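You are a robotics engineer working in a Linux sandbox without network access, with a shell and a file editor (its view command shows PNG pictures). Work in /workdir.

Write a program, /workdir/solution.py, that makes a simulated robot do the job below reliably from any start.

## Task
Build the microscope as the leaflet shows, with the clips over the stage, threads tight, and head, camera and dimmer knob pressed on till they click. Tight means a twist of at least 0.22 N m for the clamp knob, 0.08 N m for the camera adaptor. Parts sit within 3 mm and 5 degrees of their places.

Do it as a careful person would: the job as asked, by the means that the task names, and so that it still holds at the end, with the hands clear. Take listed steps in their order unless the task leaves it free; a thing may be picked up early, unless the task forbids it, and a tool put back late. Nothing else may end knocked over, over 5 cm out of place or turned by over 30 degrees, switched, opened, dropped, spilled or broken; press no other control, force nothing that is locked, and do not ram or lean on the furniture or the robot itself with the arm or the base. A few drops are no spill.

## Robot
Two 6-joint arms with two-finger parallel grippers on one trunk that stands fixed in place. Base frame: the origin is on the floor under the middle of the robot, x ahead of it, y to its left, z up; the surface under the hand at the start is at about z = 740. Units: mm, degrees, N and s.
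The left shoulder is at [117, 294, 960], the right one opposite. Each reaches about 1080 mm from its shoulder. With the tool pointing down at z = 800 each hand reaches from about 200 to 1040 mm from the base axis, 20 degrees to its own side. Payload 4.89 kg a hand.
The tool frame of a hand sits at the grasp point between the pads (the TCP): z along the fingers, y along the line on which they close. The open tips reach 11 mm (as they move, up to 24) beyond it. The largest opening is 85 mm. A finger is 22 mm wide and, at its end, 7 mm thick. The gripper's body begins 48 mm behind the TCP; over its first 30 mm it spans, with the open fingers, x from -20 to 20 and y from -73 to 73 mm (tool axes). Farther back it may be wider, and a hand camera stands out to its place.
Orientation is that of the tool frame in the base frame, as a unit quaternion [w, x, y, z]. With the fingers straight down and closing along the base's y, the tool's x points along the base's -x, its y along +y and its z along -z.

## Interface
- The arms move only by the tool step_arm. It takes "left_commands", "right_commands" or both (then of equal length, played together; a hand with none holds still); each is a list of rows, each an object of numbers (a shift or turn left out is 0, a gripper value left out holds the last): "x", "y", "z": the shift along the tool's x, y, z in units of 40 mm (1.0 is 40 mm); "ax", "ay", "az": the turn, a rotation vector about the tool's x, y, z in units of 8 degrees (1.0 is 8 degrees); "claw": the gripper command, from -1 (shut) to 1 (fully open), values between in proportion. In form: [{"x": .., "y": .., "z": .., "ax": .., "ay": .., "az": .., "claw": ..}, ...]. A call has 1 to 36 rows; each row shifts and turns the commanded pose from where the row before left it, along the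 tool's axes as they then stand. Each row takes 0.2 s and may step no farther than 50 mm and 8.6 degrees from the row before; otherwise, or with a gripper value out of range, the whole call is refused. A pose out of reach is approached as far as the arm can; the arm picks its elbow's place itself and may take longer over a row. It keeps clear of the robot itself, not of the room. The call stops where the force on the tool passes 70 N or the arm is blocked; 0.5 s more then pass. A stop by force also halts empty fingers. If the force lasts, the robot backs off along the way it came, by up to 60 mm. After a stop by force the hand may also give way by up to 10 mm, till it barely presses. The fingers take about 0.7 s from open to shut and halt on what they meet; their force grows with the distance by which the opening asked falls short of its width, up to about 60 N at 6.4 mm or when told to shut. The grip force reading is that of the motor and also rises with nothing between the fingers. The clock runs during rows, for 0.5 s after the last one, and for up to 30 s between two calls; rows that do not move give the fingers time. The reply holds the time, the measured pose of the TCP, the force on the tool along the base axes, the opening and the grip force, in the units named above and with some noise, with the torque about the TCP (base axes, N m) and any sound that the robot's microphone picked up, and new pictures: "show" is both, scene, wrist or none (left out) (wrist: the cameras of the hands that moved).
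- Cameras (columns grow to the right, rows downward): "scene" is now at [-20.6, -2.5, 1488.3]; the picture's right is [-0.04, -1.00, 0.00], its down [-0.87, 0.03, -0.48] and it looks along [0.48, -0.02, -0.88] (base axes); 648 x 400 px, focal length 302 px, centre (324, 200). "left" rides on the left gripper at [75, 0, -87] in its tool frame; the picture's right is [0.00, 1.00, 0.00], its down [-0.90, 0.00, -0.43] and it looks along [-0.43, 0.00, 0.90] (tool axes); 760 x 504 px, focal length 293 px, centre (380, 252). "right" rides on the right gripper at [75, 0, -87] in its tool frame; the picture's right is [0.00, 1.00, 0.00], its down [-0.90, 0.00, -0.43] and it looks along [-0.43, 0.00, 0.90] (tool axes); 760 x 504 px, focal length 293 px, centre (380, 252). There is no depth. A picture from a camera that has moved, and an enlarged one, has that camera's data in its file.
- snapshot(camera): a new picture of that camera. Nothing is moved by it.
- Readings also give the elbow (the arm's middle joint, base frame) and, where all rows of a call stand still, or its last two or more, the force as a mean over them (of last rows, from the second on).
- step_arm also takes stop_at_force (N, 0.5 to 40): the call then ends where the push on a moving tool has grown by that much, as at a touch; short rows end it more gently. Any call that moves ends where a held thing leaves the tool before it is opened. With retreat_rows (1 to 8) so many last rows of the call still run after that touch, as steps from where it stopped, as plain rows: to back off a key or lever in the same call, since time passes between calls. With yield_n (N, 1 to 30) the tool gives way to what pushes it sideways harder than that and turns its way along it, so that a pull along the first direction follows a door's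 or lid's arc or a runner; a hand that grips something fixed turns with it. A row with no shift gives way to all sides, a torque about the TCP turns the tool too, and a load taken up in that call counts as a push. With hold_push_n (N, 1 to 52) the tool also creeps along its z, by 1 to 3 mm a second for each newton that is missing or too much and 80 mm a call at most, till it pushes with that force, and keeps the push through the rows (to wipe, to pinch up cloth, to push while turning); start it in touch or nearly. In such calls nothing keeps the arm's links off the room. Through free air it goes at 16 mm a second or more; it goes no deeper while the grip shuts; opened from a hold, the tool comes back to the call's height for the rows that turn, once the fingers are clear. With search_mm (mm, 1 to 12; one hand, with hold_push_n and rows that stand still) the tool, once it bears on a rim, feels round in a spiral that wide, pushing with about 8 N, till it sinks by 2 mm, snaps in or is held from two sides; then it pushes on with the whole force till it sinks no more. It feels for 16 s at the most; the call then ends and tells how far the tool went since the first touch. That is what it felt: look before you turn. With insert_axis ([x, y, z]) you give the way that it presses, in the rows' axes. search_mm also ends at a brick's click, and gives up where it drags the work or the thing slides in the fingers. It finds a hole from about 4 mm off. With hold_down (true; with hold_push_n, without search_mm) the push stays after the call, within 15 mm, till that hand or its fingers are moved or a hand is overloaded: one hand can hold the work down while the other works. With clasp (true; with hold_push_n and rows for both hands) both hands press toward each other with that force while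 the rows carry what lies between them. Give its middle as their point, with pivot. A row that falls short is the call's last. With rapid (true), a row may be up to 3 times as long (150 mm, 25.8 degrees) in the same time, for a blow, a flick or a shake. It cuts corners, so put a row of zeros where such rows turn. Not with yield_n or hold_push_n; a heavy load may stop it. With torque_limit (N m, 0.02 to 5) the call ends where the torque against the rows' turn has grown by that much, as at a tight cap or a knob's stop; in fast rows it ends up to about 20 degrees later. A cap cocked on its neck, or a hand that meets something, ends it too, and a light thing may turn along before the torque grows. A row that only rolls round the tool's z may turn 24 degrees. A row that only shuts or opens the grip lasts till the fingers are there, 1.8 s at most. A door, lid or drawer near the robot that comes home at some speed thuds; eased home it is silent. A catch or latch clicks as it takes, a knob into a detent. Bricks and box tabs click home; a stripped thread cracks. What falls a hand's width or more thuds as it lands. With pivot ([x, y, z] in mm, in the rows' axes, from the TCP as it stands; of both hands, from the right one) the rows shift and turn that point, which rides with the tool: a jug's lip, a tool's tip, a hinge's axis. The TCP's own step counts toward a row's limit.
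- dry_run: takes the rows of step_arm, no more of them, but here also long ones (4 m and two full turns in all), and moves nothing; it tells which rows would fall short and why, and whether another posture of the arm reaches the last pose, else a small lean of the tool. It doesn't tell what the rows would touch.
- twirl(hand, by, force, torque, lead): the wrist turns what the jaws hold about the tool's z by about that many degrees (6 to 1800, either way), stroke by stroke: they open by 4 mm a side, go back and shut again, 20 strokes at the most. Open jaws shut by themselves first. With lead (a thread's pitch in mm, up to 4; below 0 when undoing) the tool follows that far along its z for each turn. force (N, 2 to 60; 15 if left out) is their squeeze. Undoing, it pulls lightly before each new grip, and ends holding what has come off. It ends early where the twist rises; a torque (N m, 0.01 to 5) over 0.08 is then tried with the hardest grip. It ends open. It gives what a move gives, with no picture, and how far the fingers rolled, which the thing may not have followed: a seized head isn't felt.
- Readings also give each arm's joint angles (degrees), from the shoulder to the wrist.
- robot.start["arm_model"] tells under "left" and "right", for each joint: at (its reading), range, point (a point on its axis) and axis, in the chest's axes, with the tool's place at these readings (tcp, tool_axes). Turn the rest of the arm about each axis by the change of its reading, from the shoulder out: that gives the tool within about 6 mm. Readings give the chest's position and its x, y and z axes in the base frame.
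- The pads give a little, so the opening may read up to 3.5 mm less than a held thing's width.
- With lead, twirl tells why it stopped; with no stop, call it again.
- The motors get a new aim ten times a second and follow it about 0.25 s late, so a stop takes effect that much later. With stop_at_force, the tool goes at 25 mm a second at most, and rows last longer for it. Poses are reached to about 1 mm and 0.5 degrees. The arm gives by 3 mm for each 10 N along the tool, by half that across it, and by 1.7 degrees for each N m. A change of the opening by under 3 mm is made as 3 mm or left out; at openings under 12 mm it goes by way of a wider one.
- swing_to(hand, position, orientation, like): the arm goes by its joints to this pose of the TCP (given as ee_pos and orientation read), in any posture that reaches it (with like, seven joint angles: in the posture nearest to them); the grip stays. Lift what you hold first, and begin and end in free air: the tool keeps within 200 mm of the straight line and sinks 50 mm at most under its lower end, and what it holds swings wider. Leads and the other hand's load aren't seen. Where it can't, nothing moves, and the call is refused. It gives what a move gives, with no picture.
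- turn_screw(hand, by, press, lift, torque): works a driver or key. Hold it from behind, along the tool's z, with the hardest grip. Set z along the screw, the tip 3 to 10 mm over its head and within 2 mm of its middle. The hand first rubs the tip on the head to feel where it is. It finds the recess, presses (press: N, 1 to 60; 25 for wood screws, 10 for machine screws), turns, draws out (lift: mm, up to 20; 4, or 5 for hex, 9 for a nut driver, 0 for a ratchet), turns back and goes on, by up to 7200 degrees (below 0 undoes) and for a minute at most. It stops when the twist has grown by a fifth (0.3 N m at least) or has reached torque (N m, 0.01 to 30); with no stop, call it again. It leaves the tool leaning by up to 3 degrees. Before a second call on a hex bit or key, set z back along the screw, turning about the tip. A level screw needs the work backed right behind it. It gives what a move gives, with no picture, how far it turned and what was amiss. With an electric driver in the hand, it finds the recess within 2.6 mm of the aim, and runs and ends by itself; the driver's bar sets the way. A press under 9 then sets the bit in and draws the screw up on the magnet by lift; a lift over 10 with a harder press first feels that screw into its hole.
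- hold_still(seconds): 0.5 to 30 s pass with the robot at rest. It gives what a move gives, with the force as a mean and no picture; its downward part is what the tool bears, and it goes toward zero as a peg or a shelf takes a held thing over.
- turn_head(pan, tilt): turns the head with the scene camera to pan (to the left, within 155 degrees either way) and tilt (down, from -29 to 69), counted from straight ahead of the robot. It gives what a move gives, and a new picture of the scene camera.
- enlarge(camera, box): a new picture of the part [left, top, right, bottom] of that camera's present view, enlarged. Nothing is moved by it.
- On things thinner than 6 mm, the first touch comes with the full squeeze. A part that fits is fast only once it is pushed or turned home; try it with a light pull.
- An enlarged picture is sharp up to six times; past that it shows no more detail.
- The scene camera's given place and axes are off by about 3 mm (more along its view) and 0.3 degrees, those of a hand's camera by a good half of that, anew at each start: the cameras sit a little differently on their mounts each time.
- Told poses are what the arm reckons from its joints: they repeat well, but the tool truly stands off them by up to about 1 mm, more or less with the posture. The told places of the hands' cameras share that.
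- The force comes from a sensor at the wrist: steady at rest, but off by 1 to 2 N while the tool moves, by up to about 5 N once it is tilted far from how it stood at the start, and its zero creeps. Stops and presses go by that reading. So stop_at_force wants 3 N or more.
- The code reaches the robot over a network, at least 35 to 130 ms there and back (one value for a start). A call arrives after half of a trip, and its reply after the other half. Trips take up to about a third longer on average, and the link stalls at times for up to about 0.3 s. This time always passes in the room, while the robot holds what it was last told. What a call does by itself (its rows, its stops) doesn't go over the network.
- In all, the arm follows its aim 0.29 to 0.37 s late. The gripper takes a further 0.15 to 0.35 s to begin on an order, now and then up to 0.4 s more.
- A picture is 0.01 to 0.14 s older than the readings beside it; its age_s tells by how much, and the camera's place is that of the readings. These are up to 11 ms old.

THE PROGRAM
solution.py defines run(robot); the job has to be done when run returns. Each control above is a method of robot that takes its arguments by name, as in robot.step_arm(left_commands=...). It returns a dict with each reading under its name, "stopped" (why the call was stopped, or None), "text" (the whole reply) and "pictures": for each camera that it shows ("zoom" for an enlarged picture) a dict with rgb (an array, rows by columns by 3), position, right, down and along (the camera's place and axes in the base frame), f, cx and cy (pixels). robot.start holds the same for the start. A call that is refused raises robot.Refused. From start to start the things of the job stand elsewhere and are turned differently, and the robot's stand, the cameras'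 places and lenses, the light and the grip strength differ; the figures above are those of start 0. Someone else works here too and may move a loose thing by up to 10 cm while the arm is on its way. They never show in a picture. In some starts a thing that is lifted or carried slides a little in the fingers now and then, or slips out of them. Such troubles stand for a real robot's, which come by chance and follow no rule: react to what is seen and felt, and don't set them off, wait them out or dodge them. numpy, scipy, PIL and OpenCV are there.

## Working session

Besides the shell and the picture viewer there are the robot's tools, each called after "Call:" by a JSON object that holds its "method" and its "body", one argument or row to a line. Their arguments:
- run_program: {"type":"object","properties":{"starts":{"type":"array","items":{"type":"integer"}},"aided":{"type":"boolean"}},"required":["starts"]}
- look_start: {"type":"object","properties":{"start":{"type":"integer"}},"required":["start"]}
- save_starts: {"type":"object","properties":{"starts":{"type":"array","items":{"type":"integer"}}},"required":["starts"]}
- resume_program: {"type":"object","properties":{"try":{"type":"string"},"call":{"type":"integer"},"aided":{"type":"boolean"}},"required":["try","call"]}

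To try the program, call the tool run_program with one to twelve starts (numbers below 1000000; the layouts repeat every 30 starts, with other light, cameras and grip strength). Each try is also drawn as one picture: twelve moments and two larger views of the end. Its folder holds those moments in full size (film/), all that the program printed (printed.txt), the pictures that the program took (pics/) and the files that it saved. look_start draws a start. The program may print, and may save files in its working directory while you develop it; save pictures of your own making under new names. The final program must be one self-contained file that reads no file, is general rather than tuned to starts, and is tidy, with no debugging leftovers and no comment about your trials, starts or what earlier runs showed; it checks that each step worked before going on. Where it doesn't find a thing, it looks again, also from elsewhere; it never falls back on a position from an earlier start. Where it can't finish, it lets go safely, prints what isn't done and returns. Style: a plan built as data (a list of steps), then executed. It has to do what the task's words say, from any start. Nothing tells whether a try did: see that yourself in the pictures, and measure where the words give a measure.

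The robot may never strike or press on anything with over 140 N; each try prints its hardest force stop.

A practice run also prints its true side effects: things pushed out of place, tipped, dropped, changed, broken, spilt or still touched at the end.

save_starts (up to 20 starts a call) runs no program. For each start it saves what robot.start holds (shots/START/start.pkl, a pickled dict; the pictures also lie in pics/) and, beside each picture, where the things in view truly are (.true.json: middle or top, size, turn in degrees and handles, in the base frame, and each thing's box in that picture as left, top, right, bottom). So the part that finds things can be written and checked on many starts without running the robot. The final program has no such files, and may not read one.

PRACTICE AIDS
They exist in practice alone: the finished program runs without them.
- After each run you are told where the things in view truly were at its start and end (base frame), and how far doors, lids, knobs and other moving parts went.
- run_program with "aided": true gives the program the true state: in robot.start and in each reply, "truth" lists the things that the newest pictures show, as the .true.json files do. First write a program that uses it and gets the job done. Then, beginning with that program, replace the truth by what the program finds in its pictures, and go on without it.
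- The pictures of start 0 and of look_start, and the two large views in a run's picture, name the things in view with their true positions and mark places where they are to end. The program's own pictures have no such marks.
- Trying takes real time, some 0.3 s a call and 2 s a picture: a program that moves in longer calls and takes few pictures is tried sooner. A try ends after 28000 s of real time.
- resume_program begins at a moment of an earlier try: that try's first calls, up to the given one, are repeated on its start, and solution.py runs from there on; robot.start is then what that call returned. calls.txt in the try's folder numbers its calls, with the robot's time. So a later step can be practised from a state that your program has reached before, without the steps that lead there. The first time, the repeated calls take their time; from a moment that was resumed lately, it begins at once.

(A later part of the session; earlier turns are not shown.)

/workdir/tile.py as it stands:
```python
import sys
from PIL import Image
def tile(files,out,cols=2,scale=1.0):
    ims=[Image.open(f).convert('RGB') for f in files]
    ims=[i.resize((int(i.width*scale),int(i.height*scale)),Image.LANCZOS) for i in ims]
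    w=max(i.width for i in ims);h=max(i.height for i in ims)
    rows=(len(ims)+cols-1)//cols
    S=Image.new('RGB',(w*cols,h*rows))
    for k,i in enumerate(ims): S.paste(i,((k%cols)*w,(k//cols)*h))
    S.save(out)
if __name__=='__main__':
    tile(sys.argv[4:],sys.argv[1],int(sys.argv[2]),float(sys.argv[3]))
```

Call:
{"method": "run_program", "body": {
  "starts": [1,2,3,4,5,6],
  "aided": true
}}

```text
start 1: the program ran to its end; ended at 20 s after 10 calls; force stops 0; side effects: none; picture: runs/004_start1/film.png
truly, at the start (base frame, mm): stage plate middle [380.0, 210.0, 756.0], turned -90.0 degrees; stage clip middle [322.0, 189.0, 753.0], turned 58.0 degrees; stage clip middle [450.0, 353.0, 756.0], turned -64.0 degrees; long spacer middle [460.0, 200.0, 770.0], turned -90.0 degrees; short spacer middle [326.0, 297.0, 758.0], turned 142.0 degrees; ring light middle [566.0, 280.0, 764.0], turned -90.0 degrees; focus arm middle [567.0, 353.0, 768.0], turned -90.0 degrees; column washer middle [364.0, 79.0, 754.0], turned 108.0 degrees; zoom body middle [472.0, -79.0, 787.0], turned 63.0 degrees; eye tube middle [708.0, -106.0, 769.0], turned -65.0 degrees; eyepiece middle [374.0, -16.0, 768.0], turned -83.0 degrees; eye cup middle [311.0, 7.0, 756.0], turned -129.0 degrees; eye tube middle [451.0, -180.0, 769.0], turned 89.0 degrees; eyepiece middle [375.0, -182.0, 768.0], turned 149.0 degrees; eye cup middle [362.0, -131.0, 759.0], turned -94.0 degrees; dimmer knob middle [331.0, -62.0, 757.0], turned 52.0 degrees
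truly, at the end (base frame, mm): stage plate middle [380.0, 210.0, 756.0], turned -90.0 degrees; stage clip middle [322.0, 189.0, 753.0], turned 58.0 degrees; stage clip middle [450.0, 353.0, 756.0], turned -64.0 degrees; long spacer middle [460.0, 200.0, 770.0], turned -90.0 degrees; short spacer middle [326.0, 297.0, 758.0], turned 142.0 degrees; ring light middle [566.0, 280.0, 764.0], turned -90.0 degrees; focus arm middle [567.0, 353.0, 768.0], turned -90.0 degrees; column washer middle [364.0, 79.0, 754.0], turned 108.0 degrees; zoom body middle [472.0, -79.0, 787.0], turned 63.0 degrees; eye tube middle [708.0, -106.0, 769.0], turned -65.0 degrees; eyepiece middle [374.0, -16.0, 768.0], turned -83.0 degrees; eye cup middle [311.0, 7.0, 756.0], turned -129.0 degrees; eye tube middle [451.0, -180.0, 769.0], turned 89.0 degrees; eyepiece middle [375.0, -182.0, 768.0], turned 149.0 degrees; eye cup middle [362.0, -131.0, 759.0], turned -94.0 degrees; dimmer knob middle [331.0, -62.0, 757.0], turned 52.0 degrees
.0 degrees; no clear posture reaches the last pose from here)', 'left hand would fall short': 'row 1 (row 1: joint 3 at its end (1 is at the shoulder); short by 389.0 mm and 0.0 degrees; no clear posture reaches the last pose from here)', 'truth': [{'name': 'stage plate', 'centre': [380.0, 210.0, 756.0], 'size': [56.0, 56.0, 12.0], 'yaw': -90.0, 'tilt': 0, 'foot_top_z': [750.0, 762.0]}, {'name': 'stage clip', 'centre': [322.0, 189.0, 753.0], 'size': [14.0, 47.0, 36.0], 'yaw': 58.0, 'tilt': 90, 'foot_top_z': [742.0, 765.0]}, {'name': 'stage clip', 'centre': [450.0, 353.0, 756.0], 'size': [14.0, 47.0, 36.0], 'yaw': -64.0, 'tilt': 90, 'foot_top_z': [747.0, 764.0]}, {'name': 'long spacer', 'centre': [460.0, 200.0, 770.0], 'size': [34.0, 34.0, 40.0], 'yaw': -90.0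, 'tilt': 0, 'foot_top_z': [750.0, 790.0]}, {'name': 'short spacer', 'centre': [326.0, 297.0, 758.0], 'size': [34.0, 34.0, 16.0], 'yaw': 142.0, 'tilt': 0, 'foot_top_z': [750.0, 766.0]}, {'name': 'ring light', 'centre': [566.0, 280.0, 764.0], 'size': [58.0, 141.0, 28.0], 'yaw': -90.0, 'tilt': 0, 'foot_top_z': [750.0, 778.0]}, {'name': 'focus arm', 'centre': [567.0, 353.0, 768.0], 'size': [56.0, 139.0, 36.0], 'yaw': -90.0, 'tilt': 0, 'foot_top_z': [750.0, 786.0]}, {'name': 'column washer', 'centre': [364.0, 79.0, 754.0], 'size': [32.0, 32.0, 8.0], 'yaw': 108.0, 'tilt': 0, 'foot_top_z': [750.0, 758.0]}, {'name': 'zoom body', 'centre': [472.0, -79.0, 787.0], 'size': [65.0, 54.0, 74.0], 'yaw': 63.0, 'tilt': 0, 'foot_top_z': [750.0, 824.0]}, {'name': 'eye tube', 'centre': [708.0, -106.0, 769.0], 'size': [28.0, 28.0, 38.0], 'yaw': -65.0, 'tilt': 0, 'foot_top_z': [750.0, 788.0]}, {'name': 'eyepiece', 'centre': [374.0, -16.0, 768.0], 'size': [26.0, 26.0, 37.0], 'yaw': -83.0, 'tilt': 0, 'foot_top_z': [750.0, 787.0]}, {'name': 'eye cup', 'centre': [311.0, 7.0, 756.0], 'size': [35.0, 35.0, 18.0], 'yaw': -129.0, 'tilt': 28, 'foot_top_z': [736.0, 775.0]}, {'name': 'eye tube', 'centre': [451.0, -180.0, 769.0], 'size': [28.0, 28.0, 38.0], 'yaw': 89.0, 'tilt': 0, 'foot_top_z': [750.0, 788.0]}, {'name': 'eyepiece', 'centre': [375.0, -182.0, 768.0], 'size': [26.0, 26.0, 37.0], 'yaw': 149.0, 'tilt': 0, 'foot_top_z': [750.0, 787.0]}, {'name': 'eye cup', 'centre': [362.0, -131.0, 759.0], 'size': [35.0, 35.0, 18.0], 'yaw': -94.0, 'tilt': 0, 'foot_top_z': [750.0, 768.0]}, {'name': 'dimmer knob', 'centre': [331.0, -62.0, 757.0], 'size': [20.0, 20.0, 15.0], 'yaw': 52.0, 'tilt': 0, 'foot_top_z': [750.0, 765.0]}], 'pictures': {}}

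start 2: the program ran to its end; ended at 20 s after 10 calls; force stops 0; side effects: pressed on wallx+ with the arm or base; picture: runs/004_start2/film.png
truly, at the start (base frame, mm): stage plate middle [282.0, -191.0, 756.0], turned -53.0 degrees; stage clip middle [354.0, 196.0, 756.0], turned 83.0 degrees; stage clip middle [289.0, -92.0, 756.0], turned 27.0 degrees; long spacer middle [410.0, 50.0, 770.0], turned -90.0 degrees; short spacer middle [371.0, 100.0, 758.0], turned 176.0 degrees; ring light middle [516.0, 130.0, 764.0], turned -90.0 degrees; focus arm middle [528.0, 242.0, 768.0], turned -69.0 degrees; column washer middle [292.0, 60.0, 754.0], turned 60.0 degrees; zoom body middle [395.0, -224.0, 787.0], turned 0.0 degrees; eye tube middle [621.0, -333.0, 769.0], turned -92.0 degrees; eyepiece middle [464.0, -218.0, 768.0], turned -107.0 degrees; eye cup middle [287.0, -388.0, 759.0], turned 38.0 degrees; eye tube middle [460.0, -286.0, 769.0], turned -35.0 degrees; eyepiece middle [325.0, -283.0, 768.0], turned -112.0 degrees; eye cup middle [477.0, -379.0, 759.0], turned -9.0 degrees; dimmer knob middle [300.0, -44.0, 757.0], turned 52.0 degrees
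truly, at the end (base frame, mm): stage plate middle [282.0, -191.0, 756.0], turned -53.0 degrees; stage clip middle [354.0, 196.0, 756.0], turned 83.0 degrees; stage clip middle [289.0, -92.0, 756.0], turned 27.0 degrees; long spacer middle [410.0, 50.0, 770.0], turned -90.0 degrees; short spacer middle [371.0, 100.0, 758.0], turned 176.0 degrees; ring light middle [516.0, 130.0, 764.0], turned -90.0 degrees; focus arm middle [528.0, 242.0, 768.0], turned -69.0 degrees; column washer middle [292.0, 60.0, 754.0], turned 60.0 degrees; zoom body middle [395.0, -224.0, 787.0], turned 0.0 degrees; eye tube middle [621.0, -333.0, 769.0], turned -92.0 degrees; eyepiece middle [464.0, -218.0, 768.0], turned -107.0 degrees; eye cup middle [287.0, -388.0, 759.0], turned 38.0 degrees; eye tube middle [460.0, -286.0, 769.0], turned -35.0 degrees; eyepiece middle [325.0, -283.0, 768.0], turned -112.0 degrees; eye cup middle [477.0, -379.0, 759.0], turned -9.0 degrees; dimmer knob middle [300.0, -44.0, 757.0], turned 52.0 degrees
 degrees; no clear posture reaches the last pose from here)', 'left hand would fall short': 'row 1 (row 1: joint 3 at its end (1 is at the shoulder); short by 386.0 mm and 0.0 degrees; no clear posture reaches the last pose from here)', 'truth': [{'name': 'stage plate', 'centre': [282.0, -191.0, 756.0], 'size': [56.0, 56.0, 12.0], 'yaw': -53.0, 'tilt': 0, 'foot_top_z': [750.0, 762.0]}, {'name': 'stage clip', 'centre': [354.0, 196.0, 756.0], 'size': [14.0, 47.0, 36.0], 'yaw': 83.0, 'tilt': 90, 'foot_top_z': [747.0, 764.0]}, {'name': 'stage clip', 'centre': [289.0, -92.0, 756.0], 'size': [14.0, 47.0, 36.0], 'yaw': 27.0, 'tilt': 90, 'foot_top_z': [747.0, 765.0]}, {'name': 'long spacer', 'centre': [410.0, 50.0, 770.0], 'size': [34.0, 34.0, 40.0], 'yaw': -90.0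, 'tilt': 0, 'foot_top_z': [750.0, 790.0]}, {'name': 'short spacer', 'centre': [371.0, 100.0, 758.0], 'size': [34.0, 34.0, 16.0], 'yaw': 176.0, 'tilt': 0, 'foot_top_z': [750.0, 766.0]}, {'name': 'ring light', 'centre': [516.0, 130.0, 764.0], 'size': [58.0, 141.0, 28.0], 'yaw': -90.0, 'tilt': 0, 'foot_top_z': [750.0, 778.0]}, {'name': 'focus arm', 'centre': [528.0, 242.0, 768.0], 'size': [56.0, 139.0, 36.0], 'yaw': -69.0, 'tilt': 16, 'foot_top_z': [737.0, 799.0]}, {'name': 'column washer', 'centre': [292.0, 60.0, 754.0], 'size': [32.0, 32.0, 8.0], 'yaw': 60.0, 'tilt': 0, 'foot_top_z': [750.0, 758.0]}, {'name': 'zoom body', 'centre': [395.0, -224.0, 787.0], 'size': [65.0, 54.0, 74.0], 'yaw': 0.0, 'tilt': 0, 'foot_top_z': [750.0, 824.0]}, {'name': 'eye tube', 'centre': [621.0, -333.0, 769.0], 'size': [28.0, 28.0, 38.0], 'yaw': -92.0, 'tilt': 0, 'foot_top_z': [750.0, 788.0]}, {'name': 'eyepiece', 'centre': [464.0, -218.0, 768.0], 'size': [26.0, 26.0, 37.0], 'yaw': -107.0, 'tilt': 0, 'foot_top_z': [750.0, 787.0]}, {'name': 'eye cup', 'centre': [287.0, -388.0, 759.0], 'size': [35.0, 35.0, 18.0], 'yaw': 38.0, 'tilt': 0, 'foot_top_z': [750.0, 768.0]}, {'name': 'eye tube', 'centre': [460.0, -286.0, 769.0], 'size': [28.0, 28.0, 38.0], 'yaw': -35.0, 'tilt': 0, 'foot_top_z': [750.0, 788.0]}, {'name': 'eyepiece', 'centre': [325.0, -283.0, 768.0], 'size': [26.0, 26.0, 37.0], 'yaw': -112.0, 'tilt': 0, 'foot_top_z': [750.0, 787.0]}, {'name': 'eye cup', 'centre': [477.0, -379.0, 759.0], 'size': [35.0, 35.0, 18.0], 'yaw': -9.0, 'tilt': 0, 'foot_top_z': [750.0, 768.0]}, {'name': 'dimmer knob', 'centre': [300.0, -44.0, 757.0], 'size': [20.0, 20.0, 15.0], 'yaw': 52.0, 'tilt': 0, 'foot_top_z': [750.0, 765.0]}], 'pictures': {}}

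start 3: the program ran to its end; ended at 20 s after 10 calls; force stops 0; side effects: none; picture: runs/004_start3/film.png
truly, at the start (base frame, mm): stage plate middle [379.0, 60.0, 756.0], turned 166.0 degrees; stage clip middle [380.0, 264.0, 746.0], turned 40.0 degrees; stage clip middle [498.0, 191.0, 756.0], turned -179.0 degrees; long spacer middle [389.0, -19.0, 770.0], turned -119.0 degrees; short spacer middle [628.0, 41.0, 758.0], turned -72.0 degrees; ring light middle [616.0, 130.0, 764.0], turned -90.0 degrees; focus arm middle [630.0, 244.0, 768.0], turned 47.0 degrees; column washer middle [506.0, 98.0, 754.0], turned -143.0 degrees; zoom body middle [403.0, -112.0, 787.0], turned 61.0 degrees; eye tube middle [725.0, -315.0, 769.0], turned 6.0 degrees; eyepiece middle [625.0, -327.0, 768.0], turned 9.0 degrees; eye cup middle [362.0, -355.0, 756.0], turned 161.0 degrees; eye tube middle [394.0, -280.0, 769.0], turned 160.0 degrees; eyepiece middle [460.0, -437.0, 753.0], turned 15.0 degrees; eye cup middle [486.0, -216.0, 759.0], turned 149.0 degrees; dimmer knob middle [556.0, -255.0, 757.0], turned 98.0 degrees
truly, at the end (base frame, mm): stage plate middle [379.0, 60.0, 756.0], turned 166.0 degrees; stage clip middle [380.0, 264.0, 746.0], turned 40.0 degrees; stage clip middle [498.0, 191.0, 756.0], turned -179.0 degrees; long spacer middle [389.0, -19.0, 770.0], turned -119.0 degrees; short spacer middle [628.0, 41.0, 758.0], turned -72.0 degrees; ring light middle [616.0, 130.0, 764.0], turned -90.0 degrees; focus arm middle [630.0, 244.0, 768.0], turned 47.0 degrees; column washer middle [506.0, 98.0, 754.0], turned -143.0 degrees; zoom body middle [403.0, -112.0, 787.0], turned 61.0 degrees; eye tube middle [725.0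, -315.0, 769.0], turned 6.0 degrees; eyepiece middle [625.0, -327.0, 768.0], turned 9.0 degrees; eye cup middle [362.0, -355.0, 756.0], turned 161.0 degrees; eye tube middle [394.0, -280.0, 769.0], turned 160.0 degrees; eyepiece middle [460.0, -437.0, 753.0], turned 15.0 degrees; eye cup middle [486.0, -216.0, 759.0], turned 149.0 degrees; dimmer knob middle [556.0, -255.0, 757.0], turned 98.0 degrees
 degrees; no clear posture reaches the last pose from here)', 'left hand would fall short': 'row 1 (row 1: joint 3 at its end (1 is at the shoulder); short by 388.0 mm and 0.0 degrees; no clear posture reaches the last pose from here)', 'truth': [{'name': 'stage plate', 'centre': [379.0, 60.0, 756.0], 'size': [56.0, 56.0, 12.0], 'yaw': 166.0, 'tilt': 0, 'foot_top_z': [750.0, 762.0]}, {'name': 'stage clip', 'centre': [380.0, 264.0, 746.0], 'size': [14.0, 47.0, 36.0], 'yaw': 40.0, 'tilt': 90, 'foot_top_z': [737.0, 754.0]}, {'name': 'stage clip', 'centre': [498.0, 191.0, 756.0], 'size': [14.0, 47.0, 36.0], 'yaw': -179.0, 'tilt': 90, 'foot_top_z': [747.0, 764.0]}, {'name': 'long spacer', 'centre': [389.0, -19.0, 770.0], 'size': [34.0, 34.0, 40.0], 'yaw': -119.0, 'tilt': 0, 'foot_top_z': [750.0, 790.0]}, {'name': 'short spacer', 'centre': [628.0, 41.0, 758.0], 'size': [34.0, 34.0, 16.0], 'yaw': -72.0, 'tilt': 0, 'foot_top_z': [750.0, 766.0]}, {'name': 'ring light', 'centre': [616.0, 130.0, 764.0], 'size': [58.0, 141.0, 28.0], 'yaw': -90.0, 'tilt': 0, 'foot_top_z': [750.0, 778.0]}, {'name': 'focus arm', 'centre': [630.0, 244.0, 768.0], 'size': [56.0, 139.0, 36.0], 'yaw': 47.0, 'tilt': 9, 'foot_top_z': [739.0, 796.0]}, {'name': 'column washer', 'centre': [506.0, 98.0, 754.0], 'size': [32.0, 32.0, 8.0], 'yaw': -143.0, 'tilt': 0, 'foot_top_z': [750.0, 758.0]}, {'name': 'zoom body',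 'centre': [403.0, -112.0, 787.0], 'size': [65.0, 54.0, 74.0], 'yaw': 61.0, 'tilt': 0, 'foot_top_z': [750.0, 824.0]}, {'name': 'eye tube', 'centre': [725.0, -315.0, 769.0], 'size': [28.0, 28.0, 38.0], 'yaw': 6.0, 'tilt': 0, 'foot_top_z': [750.0, 788.0]}, {'name': 'eyepiece', 'centre': [625.0, -327.0, 768.0], 'size': [26.0, 26.0, 37.0], 'yaw': 9.0, 'tilt': 0, 'foot_top_z': [750.0, 787.0]}, {'name': 'eye cup', 'centre': [362.0, -355.0, 756.0], 'size': [35.0, 35.0, 18.0], 'yaw': 161.0, 'tilt': 30, 'foot_top_z': [737.0, 775.0]}, {'name': 'eye tube', 'centre': [394.0, -280.0, 769.0], 'size': [28.0, 28.0, 38.0], 'yaw': 160.0, 'tilt': 0, 'foot_top_z': [750.0, 788.0]}, {'name': 'eyepiece', 'centre': [460.0, -437.0, 753.0], 'size': [26.0, 26.0, 37.0], 'yaw': 15.0, 'tilt': 90, 'foot_top_z': [737.0, 768.0]}, {'name': 'eye cup', 'centre': [486.0, -216.0, 759.0], 'size': [35.0, 35.0, 18.0], 'yaw': 149.0, 'tilt': 0, 'foot_top_z': [750.0, 768.0]}, {'name': 'dimmer knob', 'centre': [556.0, -255.0, 757.0], 'size': [20.0, 20.0, 15.0], 'yaw': 98.0, 'tilt': 0, 'foot_top_z': [750.0, 765.0]}], 'pictures': {}}

start 4: the program ran to its end; ended at 19 s after 10 calls; force stops 0; side effects: none; picture: runs/004_start4/film.png
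truly, at the start (base frame, mm): stage plate middle [409.0, 67.0, 756.0], turned -18.0 degrees; stage clip middle [408.0, 333.0, 755.0], turned -73.0 degrees; stage clip middle [456.0, 261.0, 756.0], turned 99.0 degrees; long spacer middle [457.0, 179.0, 770.0], turned -164.0 degrees; short spacer middle [602.0, 147.0, 758.0], turned -88.0 degrees; ring light middle [616.0, 230.0, 764.0], turned -90.0 degrees; focus arm middle [516.0, 349.0, 766.0], turned -95.0 degrees; column washer middle [674.0, 162.0, 754.0], turned -29.0 degrees; zoom body middle [407.0, -130.0, 787.0], turned -150.0 degrees; eye tube middle [727.0, -186.0, 769.0], turned 114.0 degrees; eyepiece middle [612.0, -256.0, 768.0], turned -26.0 degrees; eye cup middle [583.0, -140.0, 759.0], turned 133.0 degrees; eye tube middle [526.0, -122.0, 769.0], turned -167.0 degrees; eyepiece middle [470.0, -255.0, 770.0], turned -90.0 degrees; eye cup middle [375.0, -224.0, 759.0], turned 89.0 degrees; dimmer knob middle [437.0, 2.0, 757.0], turned 13.0 degrees
truly, at the end (base frame, mm): stage plate middle [409.0, 67.0, 756.0], turned -18.0 degrees; stage clip middle [408.0, 333.0, 755.0], turned -73.0 degrees; stage clip middle [456.0, 261.0, 756.0], turned 99.0 degrees; long spacer middle [457.0, 179.0, 770.0], turned -164.0 degrees; short spacer middle [602.0, 147.0, 758.0], turned -88.0 degrees; ring light middle [616.0, 230.0, 764.0], turned -90.0 degrees; focus arm middle [516.0, 349.0, 766.0], turned -95.0 degrees; column washer middle [674.0, 162.0, 754.0], turned -29.0 degrees; zoom body middle [407.0, -130.0, 787.0], turned -150.0 degrees; eye tube middle [727.0, -186.0, 769.0], turned 114.0 degrees; eyepiece middle [612.0, -256.0, 768.0], turned -26.0 degrees; eye cup middle [583.0, -140.0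, 759.0], turned 133.0 degrees; eye tube middle [526.0, -122.0, 769.0], turned -167.0 degrees; eyepiece middle [470.0, -255.0, 770.0], turned -90.0 degrees; eye cup middle [375.0, -224.0, 759.0], turned 89.0 degrees; dimmer knob middle [437.0, 2.0, 757.0], turned 13.0 degrees
rees; no clear posture reaches the last pose from here)', 'left hand would fall short': 'row 1 (row 1: joint 3 at its end (1 is at the shoulder); short by 390.0 mm and 0.0 degrees; no clear posture reaches the last pose from here)', 'truth': [{'name': 'stage plate', 'centre': [409.0, 67.0, 756.0], 'size': [56.0, 56.0, 12.0], 'yaw': -18.0, 'tilt': 0, 'foot_top_z': [750.0, 762.0]}, {'name': 'stage clip', 'centre': [408.0, 333.0, 755.0], 'size': [14.0, 47.0, 36.0], 'yaw': -73.0, 'tilt': 90, 'foot_top_z': [745.0, 765.0]}, {'name': 'stage clip', 'centre': [456.0, 261.0, 756.0], 'size': [14.0, 47.0, 36.0], 'yaw': 99.0, 'tilt': 90, 'foot_top_z': [747.0, 764.0]}, {'name': 'long spacer', 'centre': [457.0, 179.0, 770.0], 'size': [34.0, 34.0, 40.0], 'yaw': -164.0, 'tilt': 0, 'foot_top_z': [750.0, 790.0]}, {'name': 'short spacer', 'centre': [602.0, 147.0, 758.0], 'size': [34.0, 34.0, 16.0], 'yaw': -88.0, 'tilt': 0, 'foot_top_z': [750.0, 766.0]}, {'name': 'ring light', 'centre': [616.0, 230.0, 764.0], 'size': [58.0, 141.0, 28.0], 'yaw': -90.0, 'tilt': 0, 'foot_top_z': [750.0, 778.0]}, {'name': 'focus arm', 'centre': [516.0, 349.0, 766.0], 'size': [56.0, 139.0, 36.0], 'yaw': -95.0, 'tilt': 15, 'foot_top_z': [740.0, 792.0]}, {'name': 'column washer', 'centre': [674.0, 162.0, 754.0], 'size': [32.0, 32.0, 8.0], 'yaw': -29.0, 'tilt': 0, 'foot_top_z': [750.0, 758.0]}, {'name': 'zoom body', 'centre': [407.0, -130.0, 787.0], 'size': [65.0, 54.0, 74.0], 'yaw': -150.0, 'tilt': 0, 'foot_top_z': [750.0, 824.0]}, {'name': 'eye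 tube', 'centre': [727.0, -186.0, 769.0], 'size': [28.0, 28.0, 38.0], 'yaw': 114.0, 'tilt': 0, 'foot_top_z': [750.0, 788.0]}, {'name': 'eyepiece', 'centre': [612.0, -256.0, 768.0], 'size': [26.0, 26.0, 37.0], 'yaw': -26.0, 'tilt': 0, 'foot_top_z': [750.0, 787.0]}, {'name': 'eye cup', 'centre': [583.0, -140.0, 759.0], 'size': [35.0, 35.0, 18.0], 'yaw': 133.0, 'tilt': 0, 'foot_top_z': [750.0, 768.0]}, {'name': 'eye tube', 'centre': [526.0, -122.0, 769.0], 'size': [28.0, 28.0, 38.0], 'yaw': -167.0, 'tilt': 0, 'foot_top_z': [750.0, 788.0]}, {'name': 'eyepiece', 'centre': [470.0, -255.0, 770.0], 'size': [26.0, 26.0, 37.0], 'yaw': -90.0, 'tilt': 0, 'foot_top_z': [752.0, 789.0]}, {'name': 'eye cup', 'centre': [375.0, -224.0, 759.0], 'size': [35.0, 35.0, 18.0], 'yaw': 89.0, 'tilt': 0, 'foot_top_z': [750.0, 768.0]}, {'name': 'dimmer knob', 'centre': [437.0, 2.0, 757.0], 'size': [20.0, 20.0, 15.0], 'yaw': 13.0, 'tilt': 0, 'foot_top_z': [750.0, 765.0]}], 'pictures': {}}

start 5: the program ran to its end; ended at 19 s after 10 calls; force stops 0; side effects: none; picture: runs/004_start5/film.png
truly, at the start (base frame, mm): stage plate middle [333.0, -52.0, 756.0], turned 136.0 degrees; stage clip middle [318.0, 137.0, 752.0], turned 23.0 degrees; stage clip middle [540.0, 118.0, 756.0], turned 111.0 degrees; long spacer middle [439.0, 173.0, 770.0], turned -10.0 degrees; short spacer middle [450.0, 282.0, 758.0], turned 84.0 degrees; ring light middle [566.0, 180.0, 764.0], turned -90.0 degrees; focus arm middle [567.0, 253.0, 768.0], turned -90.0 degrees; column washer middle [469.0, 85.0, 754.0], turned 6.0 degrees; zoom body middle [445.0, -171.0, 787.0], turned -90.0 degrees; eye tube middle [388.0, -197.0, 769.0], turned 164.0 degrees; eyepiece middle [420.0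, -245.0, 770.0], turned -90.0 degrees; eye cup middle [319.0, -347.0, 754.0], turned 32.0 degrees; eye tube middle [540.0, -223.0, 769.0], turned 61.0 degrees; eyepiece middle [508.0, -151.0, 768.0], turned 140.0 degrees; eye cup middle [313.0, -166.0, 756.0], turned 82.0 degrees; dimmer knob middle [465.0, -358.0, 750.0], turned -1.0 degrees
truly, at the end (base frame, mm): stage plate middle [333.0, -52.0, 756.0], turned 136.0 degrees; stage clip middle [318.0, 137.0, 752.0], turned 23.0 degrees; stage clip middle [540.0, 118.0, 756.0], turned 111.0 degrees; long spacer middle [439.0, 173.0, 770.0], turned -10.0 degrees; short spacer middle [450.0, 282.0, 758.0], turned 84.0 degrees; ring light middle [566.0, 180.0, 764.0], turned -90.0 degrees; focus arm middle [567.0, 253.0, 768.0], turned -90.0 degrees; column washer middle [469.0, 85.0, 754.0], turned 6.0 degrees; zoom body middle [445.0, -171.0, 787.0], turned -90.0 degrees; eye tube middle [388.0, -197.0, 769.0], turned 164.0 degrees; eyepiece middle [420.0, -245.0, 770.0], turned -90.0 degrees; eye cup middle [319.0, -347.0, 754.0], turned 32.0 degrees; eye tube middle [540.0, -223.0, 769.0], turned 61.0 degrees; eyepiece middle [508.0, -151.0, 768.0], turned 140.0 degrees; eye cup middle [313.0, -166.0, 756.0], turned 82.0 degrees; dimmer knob middle [465.0, -358.0, 750.0], turned -1.0 degrees
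egrees; no clear posture reaches the last pose from here)', 'left hand would fall short': 'row 1 (row 1: joint 3 at its end (1 is at the shoulder); short by 389.0 mm and 0.0 degrees; no clear posture reaches the last pose from here)', 'truth': [{'name': 'stage plate', 'centre': [333.0, -52.0, 756.0], 'size': [56.0, 56.0, 12.0], 'yaw': 136.0, 'tilt': 0, 'foot_top_z': [750.0, 762.0]}, {'name': 'stage clip', 'centre': [318.0, 137.0, 752.0], 'size': [14.0, 47.0, 36.0], 'yaw': 23.0, 'tilt': 128, 'foot_top_z': [730.0, 774.0]}, {'name': 'stage clip', 'centre': [540.0, 118.0, 756.0], 'size': [14.0, 47.0, 36.0], 'yaw': 111.0, 'tilt': 90, 'foot_top_z': [747.0, 764.0]}, {'name': 'long spacer', 'centre': [439.0, 173.0, 770.0], 'size': [34.0, 34.0, 40.0], 'yaw': -10.0, 'tilt': 0, 'foot_top_z': [750.0, 790.0]}, {'name': 'short spacer', 'centre': [450.0, 282.0, 758.0], 'size': [34.0, 34.0, 16.0], 'yaw': 84.0, 'tilt': 0, 'foot_top_z': [750.0, 766.0]}, {'name': 'ring light', 'centre': [566.0, 180.0, 764.0], 'size': [58.0, 141.0, 28.0], 'yaw': -90.0, 'tilt': 0, 'foot_top_z': [750.0, 778.0]}, {'name': 'focus arm', 'centre': [567.0, 253.0, 768.0], 'size': [56.0, 139.0, 36.0], 'yaw': -90.0, 'tilt': 0, 'foot_top_z': [750.0, 786.0]}, {'name': 'column washer', 'centre': [469.0, 85.0, 754.0], 'size': [32.0, 32.0, 8.0], 'yaw': 6.0, 'tilt': 0, 'foot_top_z': [750.0, 758.0]}, {'name': 'zoom body', 'centre': [445.0, -171.0, 787.0], 'size': [65.0, 54.0, 74.0], 'yaw': -90.0, 'tilt': 0, 'foot_top_z': [750.0, 824.0]}, {'name': 'eye tube', 'centre': [388.0, -197.0, 769.0], 'size': [28.0, 28.0, 38.0], 'yaw': 164.0, 'tilt': 0, 'foot_top_z': [750.0, 788.0]}, {'name': 'eyepiece', 'centre': [420.0, -245.0, 770.0], 'size': [26.0, 26.0, 37.0], 'yaw': -90.0, 'tilt': 0, 'foot_top_z': [752.0, 789.0]}, {'name': 'eye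 cup', 'centre': [319.0, -347.0, 754.0], 'size': [35.0, 35.0, 18.0], 'yaw': 32.0, 'tilt': 21, 'foot_top_z': [738.0, 771.0]}, {'name': 'eye tube', 'centre': [540.0, -223.0, 769.0], 'size': [28.0, 28.0, 38.0], 'yaw': 61.0, 'tilt': 0, 'foot_top_z': [750.0, 788.0]}, {'name': 'eyepiece', 'centre': [508.0, -151.0, 768.0], 'size': [26.0, 26.0, 37.0], 'yaw': 140.0, 'tilt': 0, 'foot_top_z': [750.0, 787.0]}, {'name': 'eye cup', 'centre': [313.0, -166.0, 756.0], 'size': [35.0, 35.0, 18.0], 'yaw': 82.0, 'tilt': 33, 'foot_top_z': [738.0, 775.0]}, {'name': 'dimmer knob', 'centre': [465.0, -358.0, 750.0], 'size': [20.0, 20.0, 15.0], 'yaw': -1.0, 'tilt': 90, 'foot_top_z': [738.0, 762.0]}], 'pictures': {}}

start 6: the program ran to its end; ended at 20 s after 10 calls; force stops 0; side effects: none; picture: runs/004_start6/film.png
truly, at the start (base frame, mm): stage plate middle [418.0, 5.0, 756.0], turned 80.0 degrees; stage clip middle [388.0, 238.0, 755.0], turned -116.0 degrees; stage clip middle [503.0, 240.0, 754.0], turned -72.0 degrees; long spacer middle [469.0, 193.0, 770.0], turned -92.0 degrees; short spacer middle [403.0, -79.0, 758.0], turned 4.0 degrees; ring light middle [616.0, 130.0, 764.0], turned -90.0 degrees; focus arm middle [617.0, 203.0, 768.0], turned -90.0 degrees; column washer middle [542.0, 41.0, 754.0], turned -29.0 degrees; zoom body middle [485.0, -207.0, 787.0], turned -67.0 degrees; eye tube middle [667.0, -351.0, 769.0], turned -133.0 degrees; eyepiece middle [403.0, -278.0, 768.0], turned -20.0 degrees; eye cup middle [361.0, -217.0, 755.0], turned -98.0 degrees; eye tube middle [731.0, -299.0, 769.0], turned 98.0 degrees; eyepiece middle [572.0, -181.0, 768.0], turned -4.0 degrees; eye cup middle [364.0, -380.0, 755.0], turned -37.0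 degrees; dimmer knob middle [359.0, -161.0, 752.0], turned 110.0 degrees
truly, at the end (base frame, mm): stage plate middle [418.0, 5.0, 756.0], turned 80.0 degrees; stage clip middle [388.0, 238.0, 755.0], turned -116.0 degrees; stage clip middle [503.0, 240.0, 754.0], turned -72.0 degrees; long spacer middle [469.0, 193.0, 770.0], turned -92.0 degrees; short spacer middle [403.0, -79.0, 758.0], turned 4.0 degrees; ring light middle [616.0, 130.0, 764.0], turned -90.0 degrees; focus arm middle [617.0, 203.0, 768.0], turned -90.0 degrees; column washer middle [542.0, 41.0, 754.0], turned -29.0 degrees; zoom body middle [485.0, -207.0, 787.0], turned -67.0 degrees; eye tube middle [667.0, -351.0, 769.0], turned -133.0 degrees; eyepiece middle [403.0, -278.0, 768.0], turned -20.0 degrees; eye cup middle [361.0, -217.0, 755.0], turned -98.0 degrees; eye tube middle [731.0, -299.0, 769.0], turned 98.0 degrees; eyepiece middle [572.0, -181.0, 768.0], turned -4.0 degrees; eye cup middle [364.0, -380.0, 755.0], turned -37.0 degrees; dimmer knob middle [359.0, -161.0, 752.0], turned 110.0 degrees
rees; no clear posture reaches the last pose from here)', 'left hand would fall short': 'row 1 (row 1: joint 3 at its end (1 is at the shoulder); short by 388.0 mm and 0.0 degrees; no clear posture reaches the last pose from here)', 'truth': [{'name': 'stage plate', 'centre': [418.0, 5.0, 756.0], 'size': [56.0, 56.0, 12.0], 'yaw': 80.0, 'tilt': 0, 'foot_top_z': [750.0, 762.0]}, {'name': 'stage clip', 'centre': [388.0, 238.0, 755.0], 'size': [14.0, 47.0, 36.0], 'yaw': -116.0, 'tilt': 90, 'foot_top_z': [737.0, 772.0]}, {'name': 'stage clip', 'centre': [503.0, 240.0, 754.0], 'size': [14.0, 47.0, 36.0], 'yaw': -72.0, 'tilt': 90, 'foot_top_z': [742.0, 765.0]}, {'name': 'long spacer', 'centre':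 [469.0, 193.0, 770.0], 'size': [34.0, 34.0, 40.0], 'yaw': -92.0, 'tilt': 0, 'foot_top_z': [750.0, 790.0]}, {'name': 'short spacer', 'centre': [403.0, -79.0, 758.0], 'size': [34.0, 34.0, 16.0], 'yaw': 4.0, 'tilt': 0, 'foot_top_z': [750.0, 766.0]}, {'name': 'ring light', 'centre': [616.0, 130.0, 764.0], 'size': [58.0, 141.0, 28.0], 'yaw': -90.0, 'tilt': 0, 'foot_top_z': [750.0, 778.0]}, {'name': 'focus arm', 'centre': [617.0, 203.0, 768.0], 'size': [56.0, 139.0, 36.0], 'yaw': -90.0, 'tilt': 0, 'foot_top_z': [750.0, 786.0]}, {'name': 'column washer', 'centre': [542.0, 41.0, 754.0], 'size': [32.0, 32.0, 8.0], 'yaw': -29.0, 'tilt': 0, 'foot_top_z': [750.0, 758.0]}, {'name': 'zoom body', 'centre': [485.0, -207.0, 787.0], 'size': [65.0, 54.0, 74.0], 'yaw': -67.0, 'tilt': 0, 'foot_top_z': [750.0, 824.0]}, {'name': 'eye tube', 'centre': [667.0, -351.0, 769.0], 'size': [28.0, 28.0, 38.0], 'yaw': -133.0, 'tilt': 0, 'foot_top_z': [750.0, 788.0]}, {'name': 'eyepiece', 'centre': [403.0, -278.0, 768.0], 'size': [26.0, 26.0, 37.0], 'yaw': -20.0, 'tilt': 0, 'foot_top_z': [750.0, 787.0]}, {'name': 'eye cup', 'centre': [361.0, -217.0, 755.0], 'size': [35.0, 35.0, 18.0], 'yaw': -98.0, 'tilt': 27, 'foot_top_z': [738.0, 772.0]}, {'name': 'eye tube', 'centre': [731.0, -299.0, 769.0], 'size': [28.0, 28.0, 38.0], 'yaw': 98.0, 'tilt': 0, 'foot_top_z': [750.0, 788.0]}, {'name': 'eyepiece', 'centre': [572.0, -181.0, 768.0], 'size': [26.0, 26.0, 37.0], 'yaw': -4.0, 'tilt': 0, 'foot_top_z': [750.0, 787.0]}, {'name': 'eye cup', 'centre': [364.0, -380.0, 755.0], 'size': [35.0, 35.0, 18.0], 'yaw': -37.0, 'tilt': 26, 'foot_top_z': [736.0, 774.0]}, {'name': 'dimmer knob', 'centre': [359.0, -161.0, 752.0], 'size': [20.0, 20.0, 15.0], 'yaw': 110.0, 'tilt': 35, 'foot_top_z': [738.0, 765.0]}], 'pictures': {}}
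```

```bash
cd /workdir; ls runs; grep -h wall runs/*/printed.txt
```

```text
002_start1
003_start0
004_start1
004_start2
004_start3
004_start4
004_start5
004_start6
wall 1798676710.0281856
wall 1798676710.2030993
wall 1798676709.3442285
wall 1798676709.353258
wall 1798676722.7890668
wall 1798676722.024455
```

```bash
cd /workdir; cut -c1-250 runs/004_start2/printed.txt; python3 tile.py tmp/a.png 2 1 runs/004_start{1,2,3,4,5,6}/pics/003_zoom.png; ls runs/004_start2/pics
```

```text
3.13.15 (main, Aug  5 2026, 12:25:43) [GCC 15.3.0] 2 /workdir/runs/004_start2 2.3.5 4.12.0 1.16.1
wall 1798676710.2030993
bench 0.09699409400000003
2.311457872390747 4.5 [452.4, 488.9, 1146.8] [451.5, -512.0, 1149.6]
3.17734694480896 5.8
3.475847005844116
7.890397071838379 16.4
8.472867250442505 17.3 [452.3, 488.7, 1147.0] [0.003, 0.005, 1.0, -0.003]
8.960526704788208 18.2 [452.3, 488.7, 1146.9] [0.003, 0.005, 1.0, -0.003]
9.454647541046143 19.0 [452.3, 488.7, 1147.0] [0.003, 0.005, 1.0, -0.003]
9.934775590896606 19.9 [451.5, 488.7, 1146.9] [0.003, 0.005, 1.0, -0.003]
10.414117097854614 dict_keys(['stopped', 'text', 'taken', 'truth', 'pictures'])
{'stopped': None, 'text': 'left hand would fall short: row 1 (row 1: joint 3 at its end (1 is at the shoulder); short by 386.0 mm and 0.0 degrees; no clear posture reaches the last pose from here)', 'left hand would fall short': 'row 1 (row 1: joint 
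000_left.json
000_left.png
000_right.json
000_right.png
000_scene.json
000_scene.png
002_scene.json
002_scene.png
003_zoom.json
003_zoom.png
010_left.json
010_left.png
```

View /workdir/runs/004_start2/film.png

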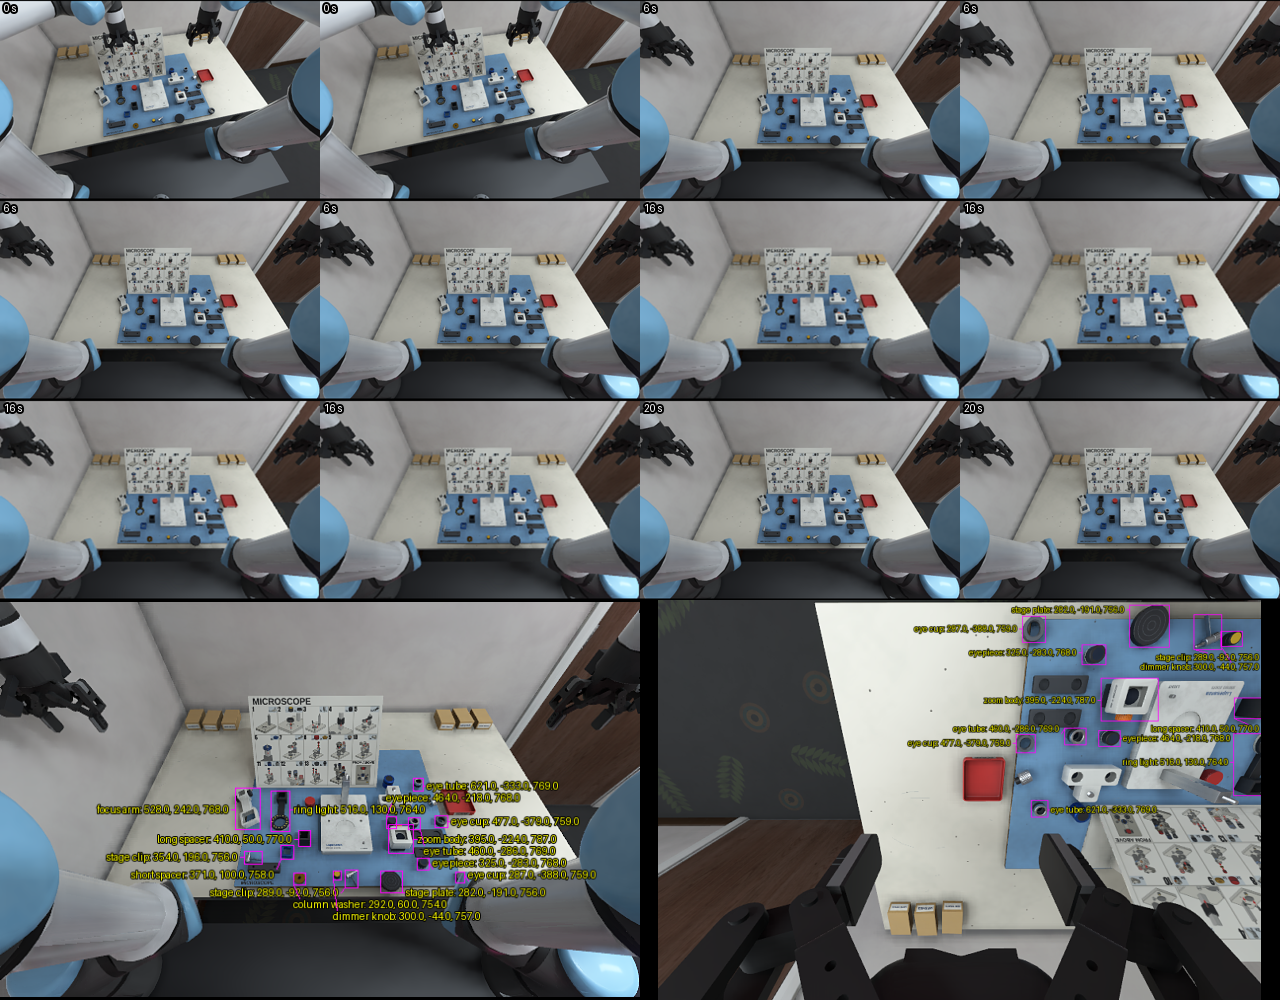

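View /workdir/tmp/a.png

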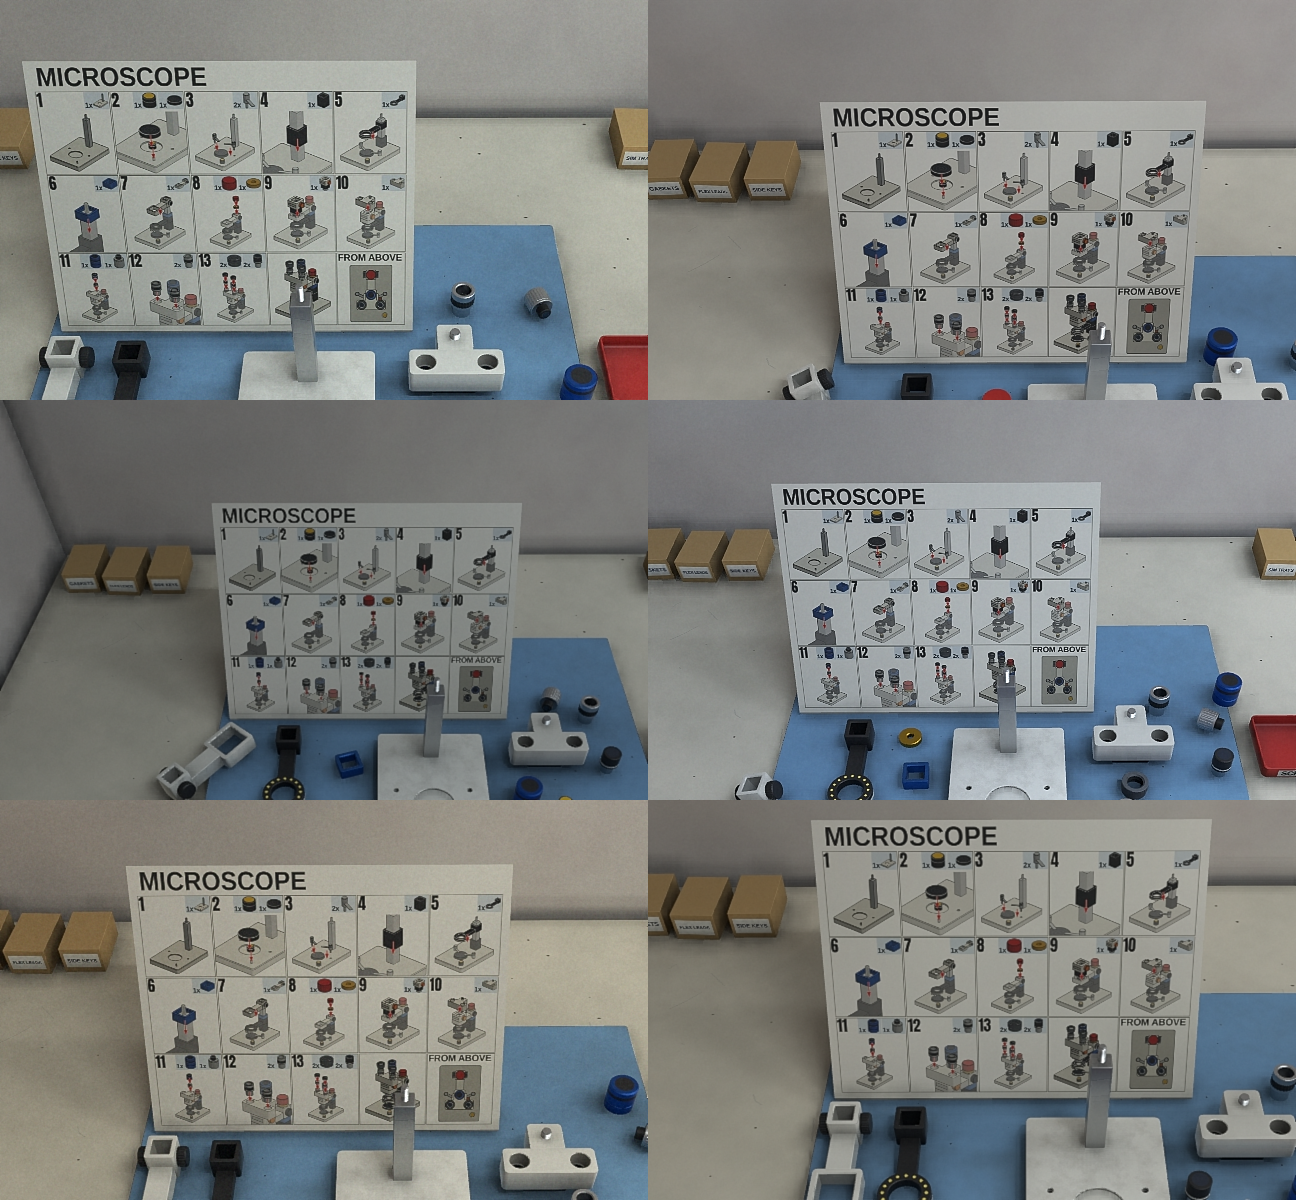

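```bash
cd /workdir; mkdir -p src dev; cat > dev/pic.py <<'EOF'
import json, numpy as np, cv2
def load(path):
    d=json.load(open(path.replace('.png','.json')))
    d['rgb']=cv2.imread(path)[:,:,::-1].copy()
    return d
def ray(p,u,v):
    return np.array(p['along'])+np.array(p['right'])*(u-p['cx'])/p['f']+np.array(p['down'])*(v-p['cy'])/p['f']
def onz(p,u,v,z):
    r=ray(p,u,v);o=np.array(p['position']);return o+r*(z-o[2])/r[2]
def tri(*obs):
    A=np.zeros((3,3));b=np.zeros(3)
    for p,u,v in obs:
        r=ray(p,u,v);r/=np.linalg.norm(r);M=np.eye(3)-np.outer(r,r);A+=M;b+=M@np.array(p['position'])
    return np.linalg.solve(A,b)
EOF
python3 - <<'EOF'
import sys; sys.path.insert(0,'dev')
from pic import *
np.set_printoptions(precision=1,suppress=True)
R='runs/003_start0/pics/'
s=load(R+'000_scene.png'); r=load(R+'000_right.png'); l=load(R+'000_left.png')
z11=load(R+'011_zoom.png'); z12=load(R+'012_zoom.png'); z2=load(R+'002_zoom.png'); z13=load(R+'013_zoom.png');z14=load(R+'014_zoom.png');z10=load(R+'010_zoom.png')
print(z11['f'],z11['cx'],z11['cy'])
print('hole L',tri((z11,133,330),(r,535,39)),'hole R',tri((z11,339,323),(r,429,39)))
print('stud top',tri((z11,221,22),(r,531,125)))
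for u,v in((88,155),(380,148)):print('base far',onz(z11,u,v,766))
for u,v in((90,172),(396,165),(344,112)):print('base near',onz(z12,u,v,766))
print('leaflet bottom',onz(z2,131,384,750),onz(z2,575,373,750), tri((z2,575,373),(r,362,194)),tri((z2,131,384),(l,271,202)))
print('mat', onz(r,238,318,750), onz(l,297,307,750), onz(z10,45,332,750), onz(z14,480,360,750))
print('table', onz(l,484,404,740), onz(l,540,30,740), onz(s,557,257,740), onz(s,494,56,740), onz(s,330,270,740))
for z in (900,950,1000,1020): print(z,onz(z2,56,27,z),onz(z2,583,16,z))
print('stud head',tri((z13,116,204),(r,316,160)))
print('tray',onz(z13,410,198,760),onz(z13,604,330,760))
EOF
```

```text
1725.4 318.3 400.0
hole L [416.6  73.3 775.3] hole R [416.8 -26.6 773.3]
stud top [486.5  22.2 913.7]
base far [527.5  96.  766. ]
base far [526.1 -55.7 766. ]
base near [315.5  97.2 766. ]
base near [313.4 -53.5 766. ]
base near [343.7 -29.2 766. ]
leaflet bottom [575.6 326.1 750. ] [ 572.5 -101.2  750. ] [573.7 -97.3 749. ] [570.6 322.9 756.8]
mat [ 769.2 -290.3  750. ] [763.8 335.6 750. ] [219.6 333.7 750. ] [ 236.4 -295.9  750. ]
table [1030.6  711.4  740. ] [361.8 677.3 740. ] [ 202.3 -608.7  740. ] [ 998.3 -695.3  740. ] [191.1 -25.7 740. ]
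900 [903.1 397.1 900. ] [ 900.7 -124.1  900. ]
950 [824.6 363.2 950. ] [ 822.4 -113.8  950. ]
1000 [ 746.1  329.2 1000. ] [ 744.1 -103.4 1000. ]
1020 [ 714.7  315.6 1020. ] [ 712.7  -99.3 1020. ]
stud head [ 526.1 -141.2  796.8]
tray [ 553.7 -321.1  760. ] [ 459.4 -409.   760. ]
```

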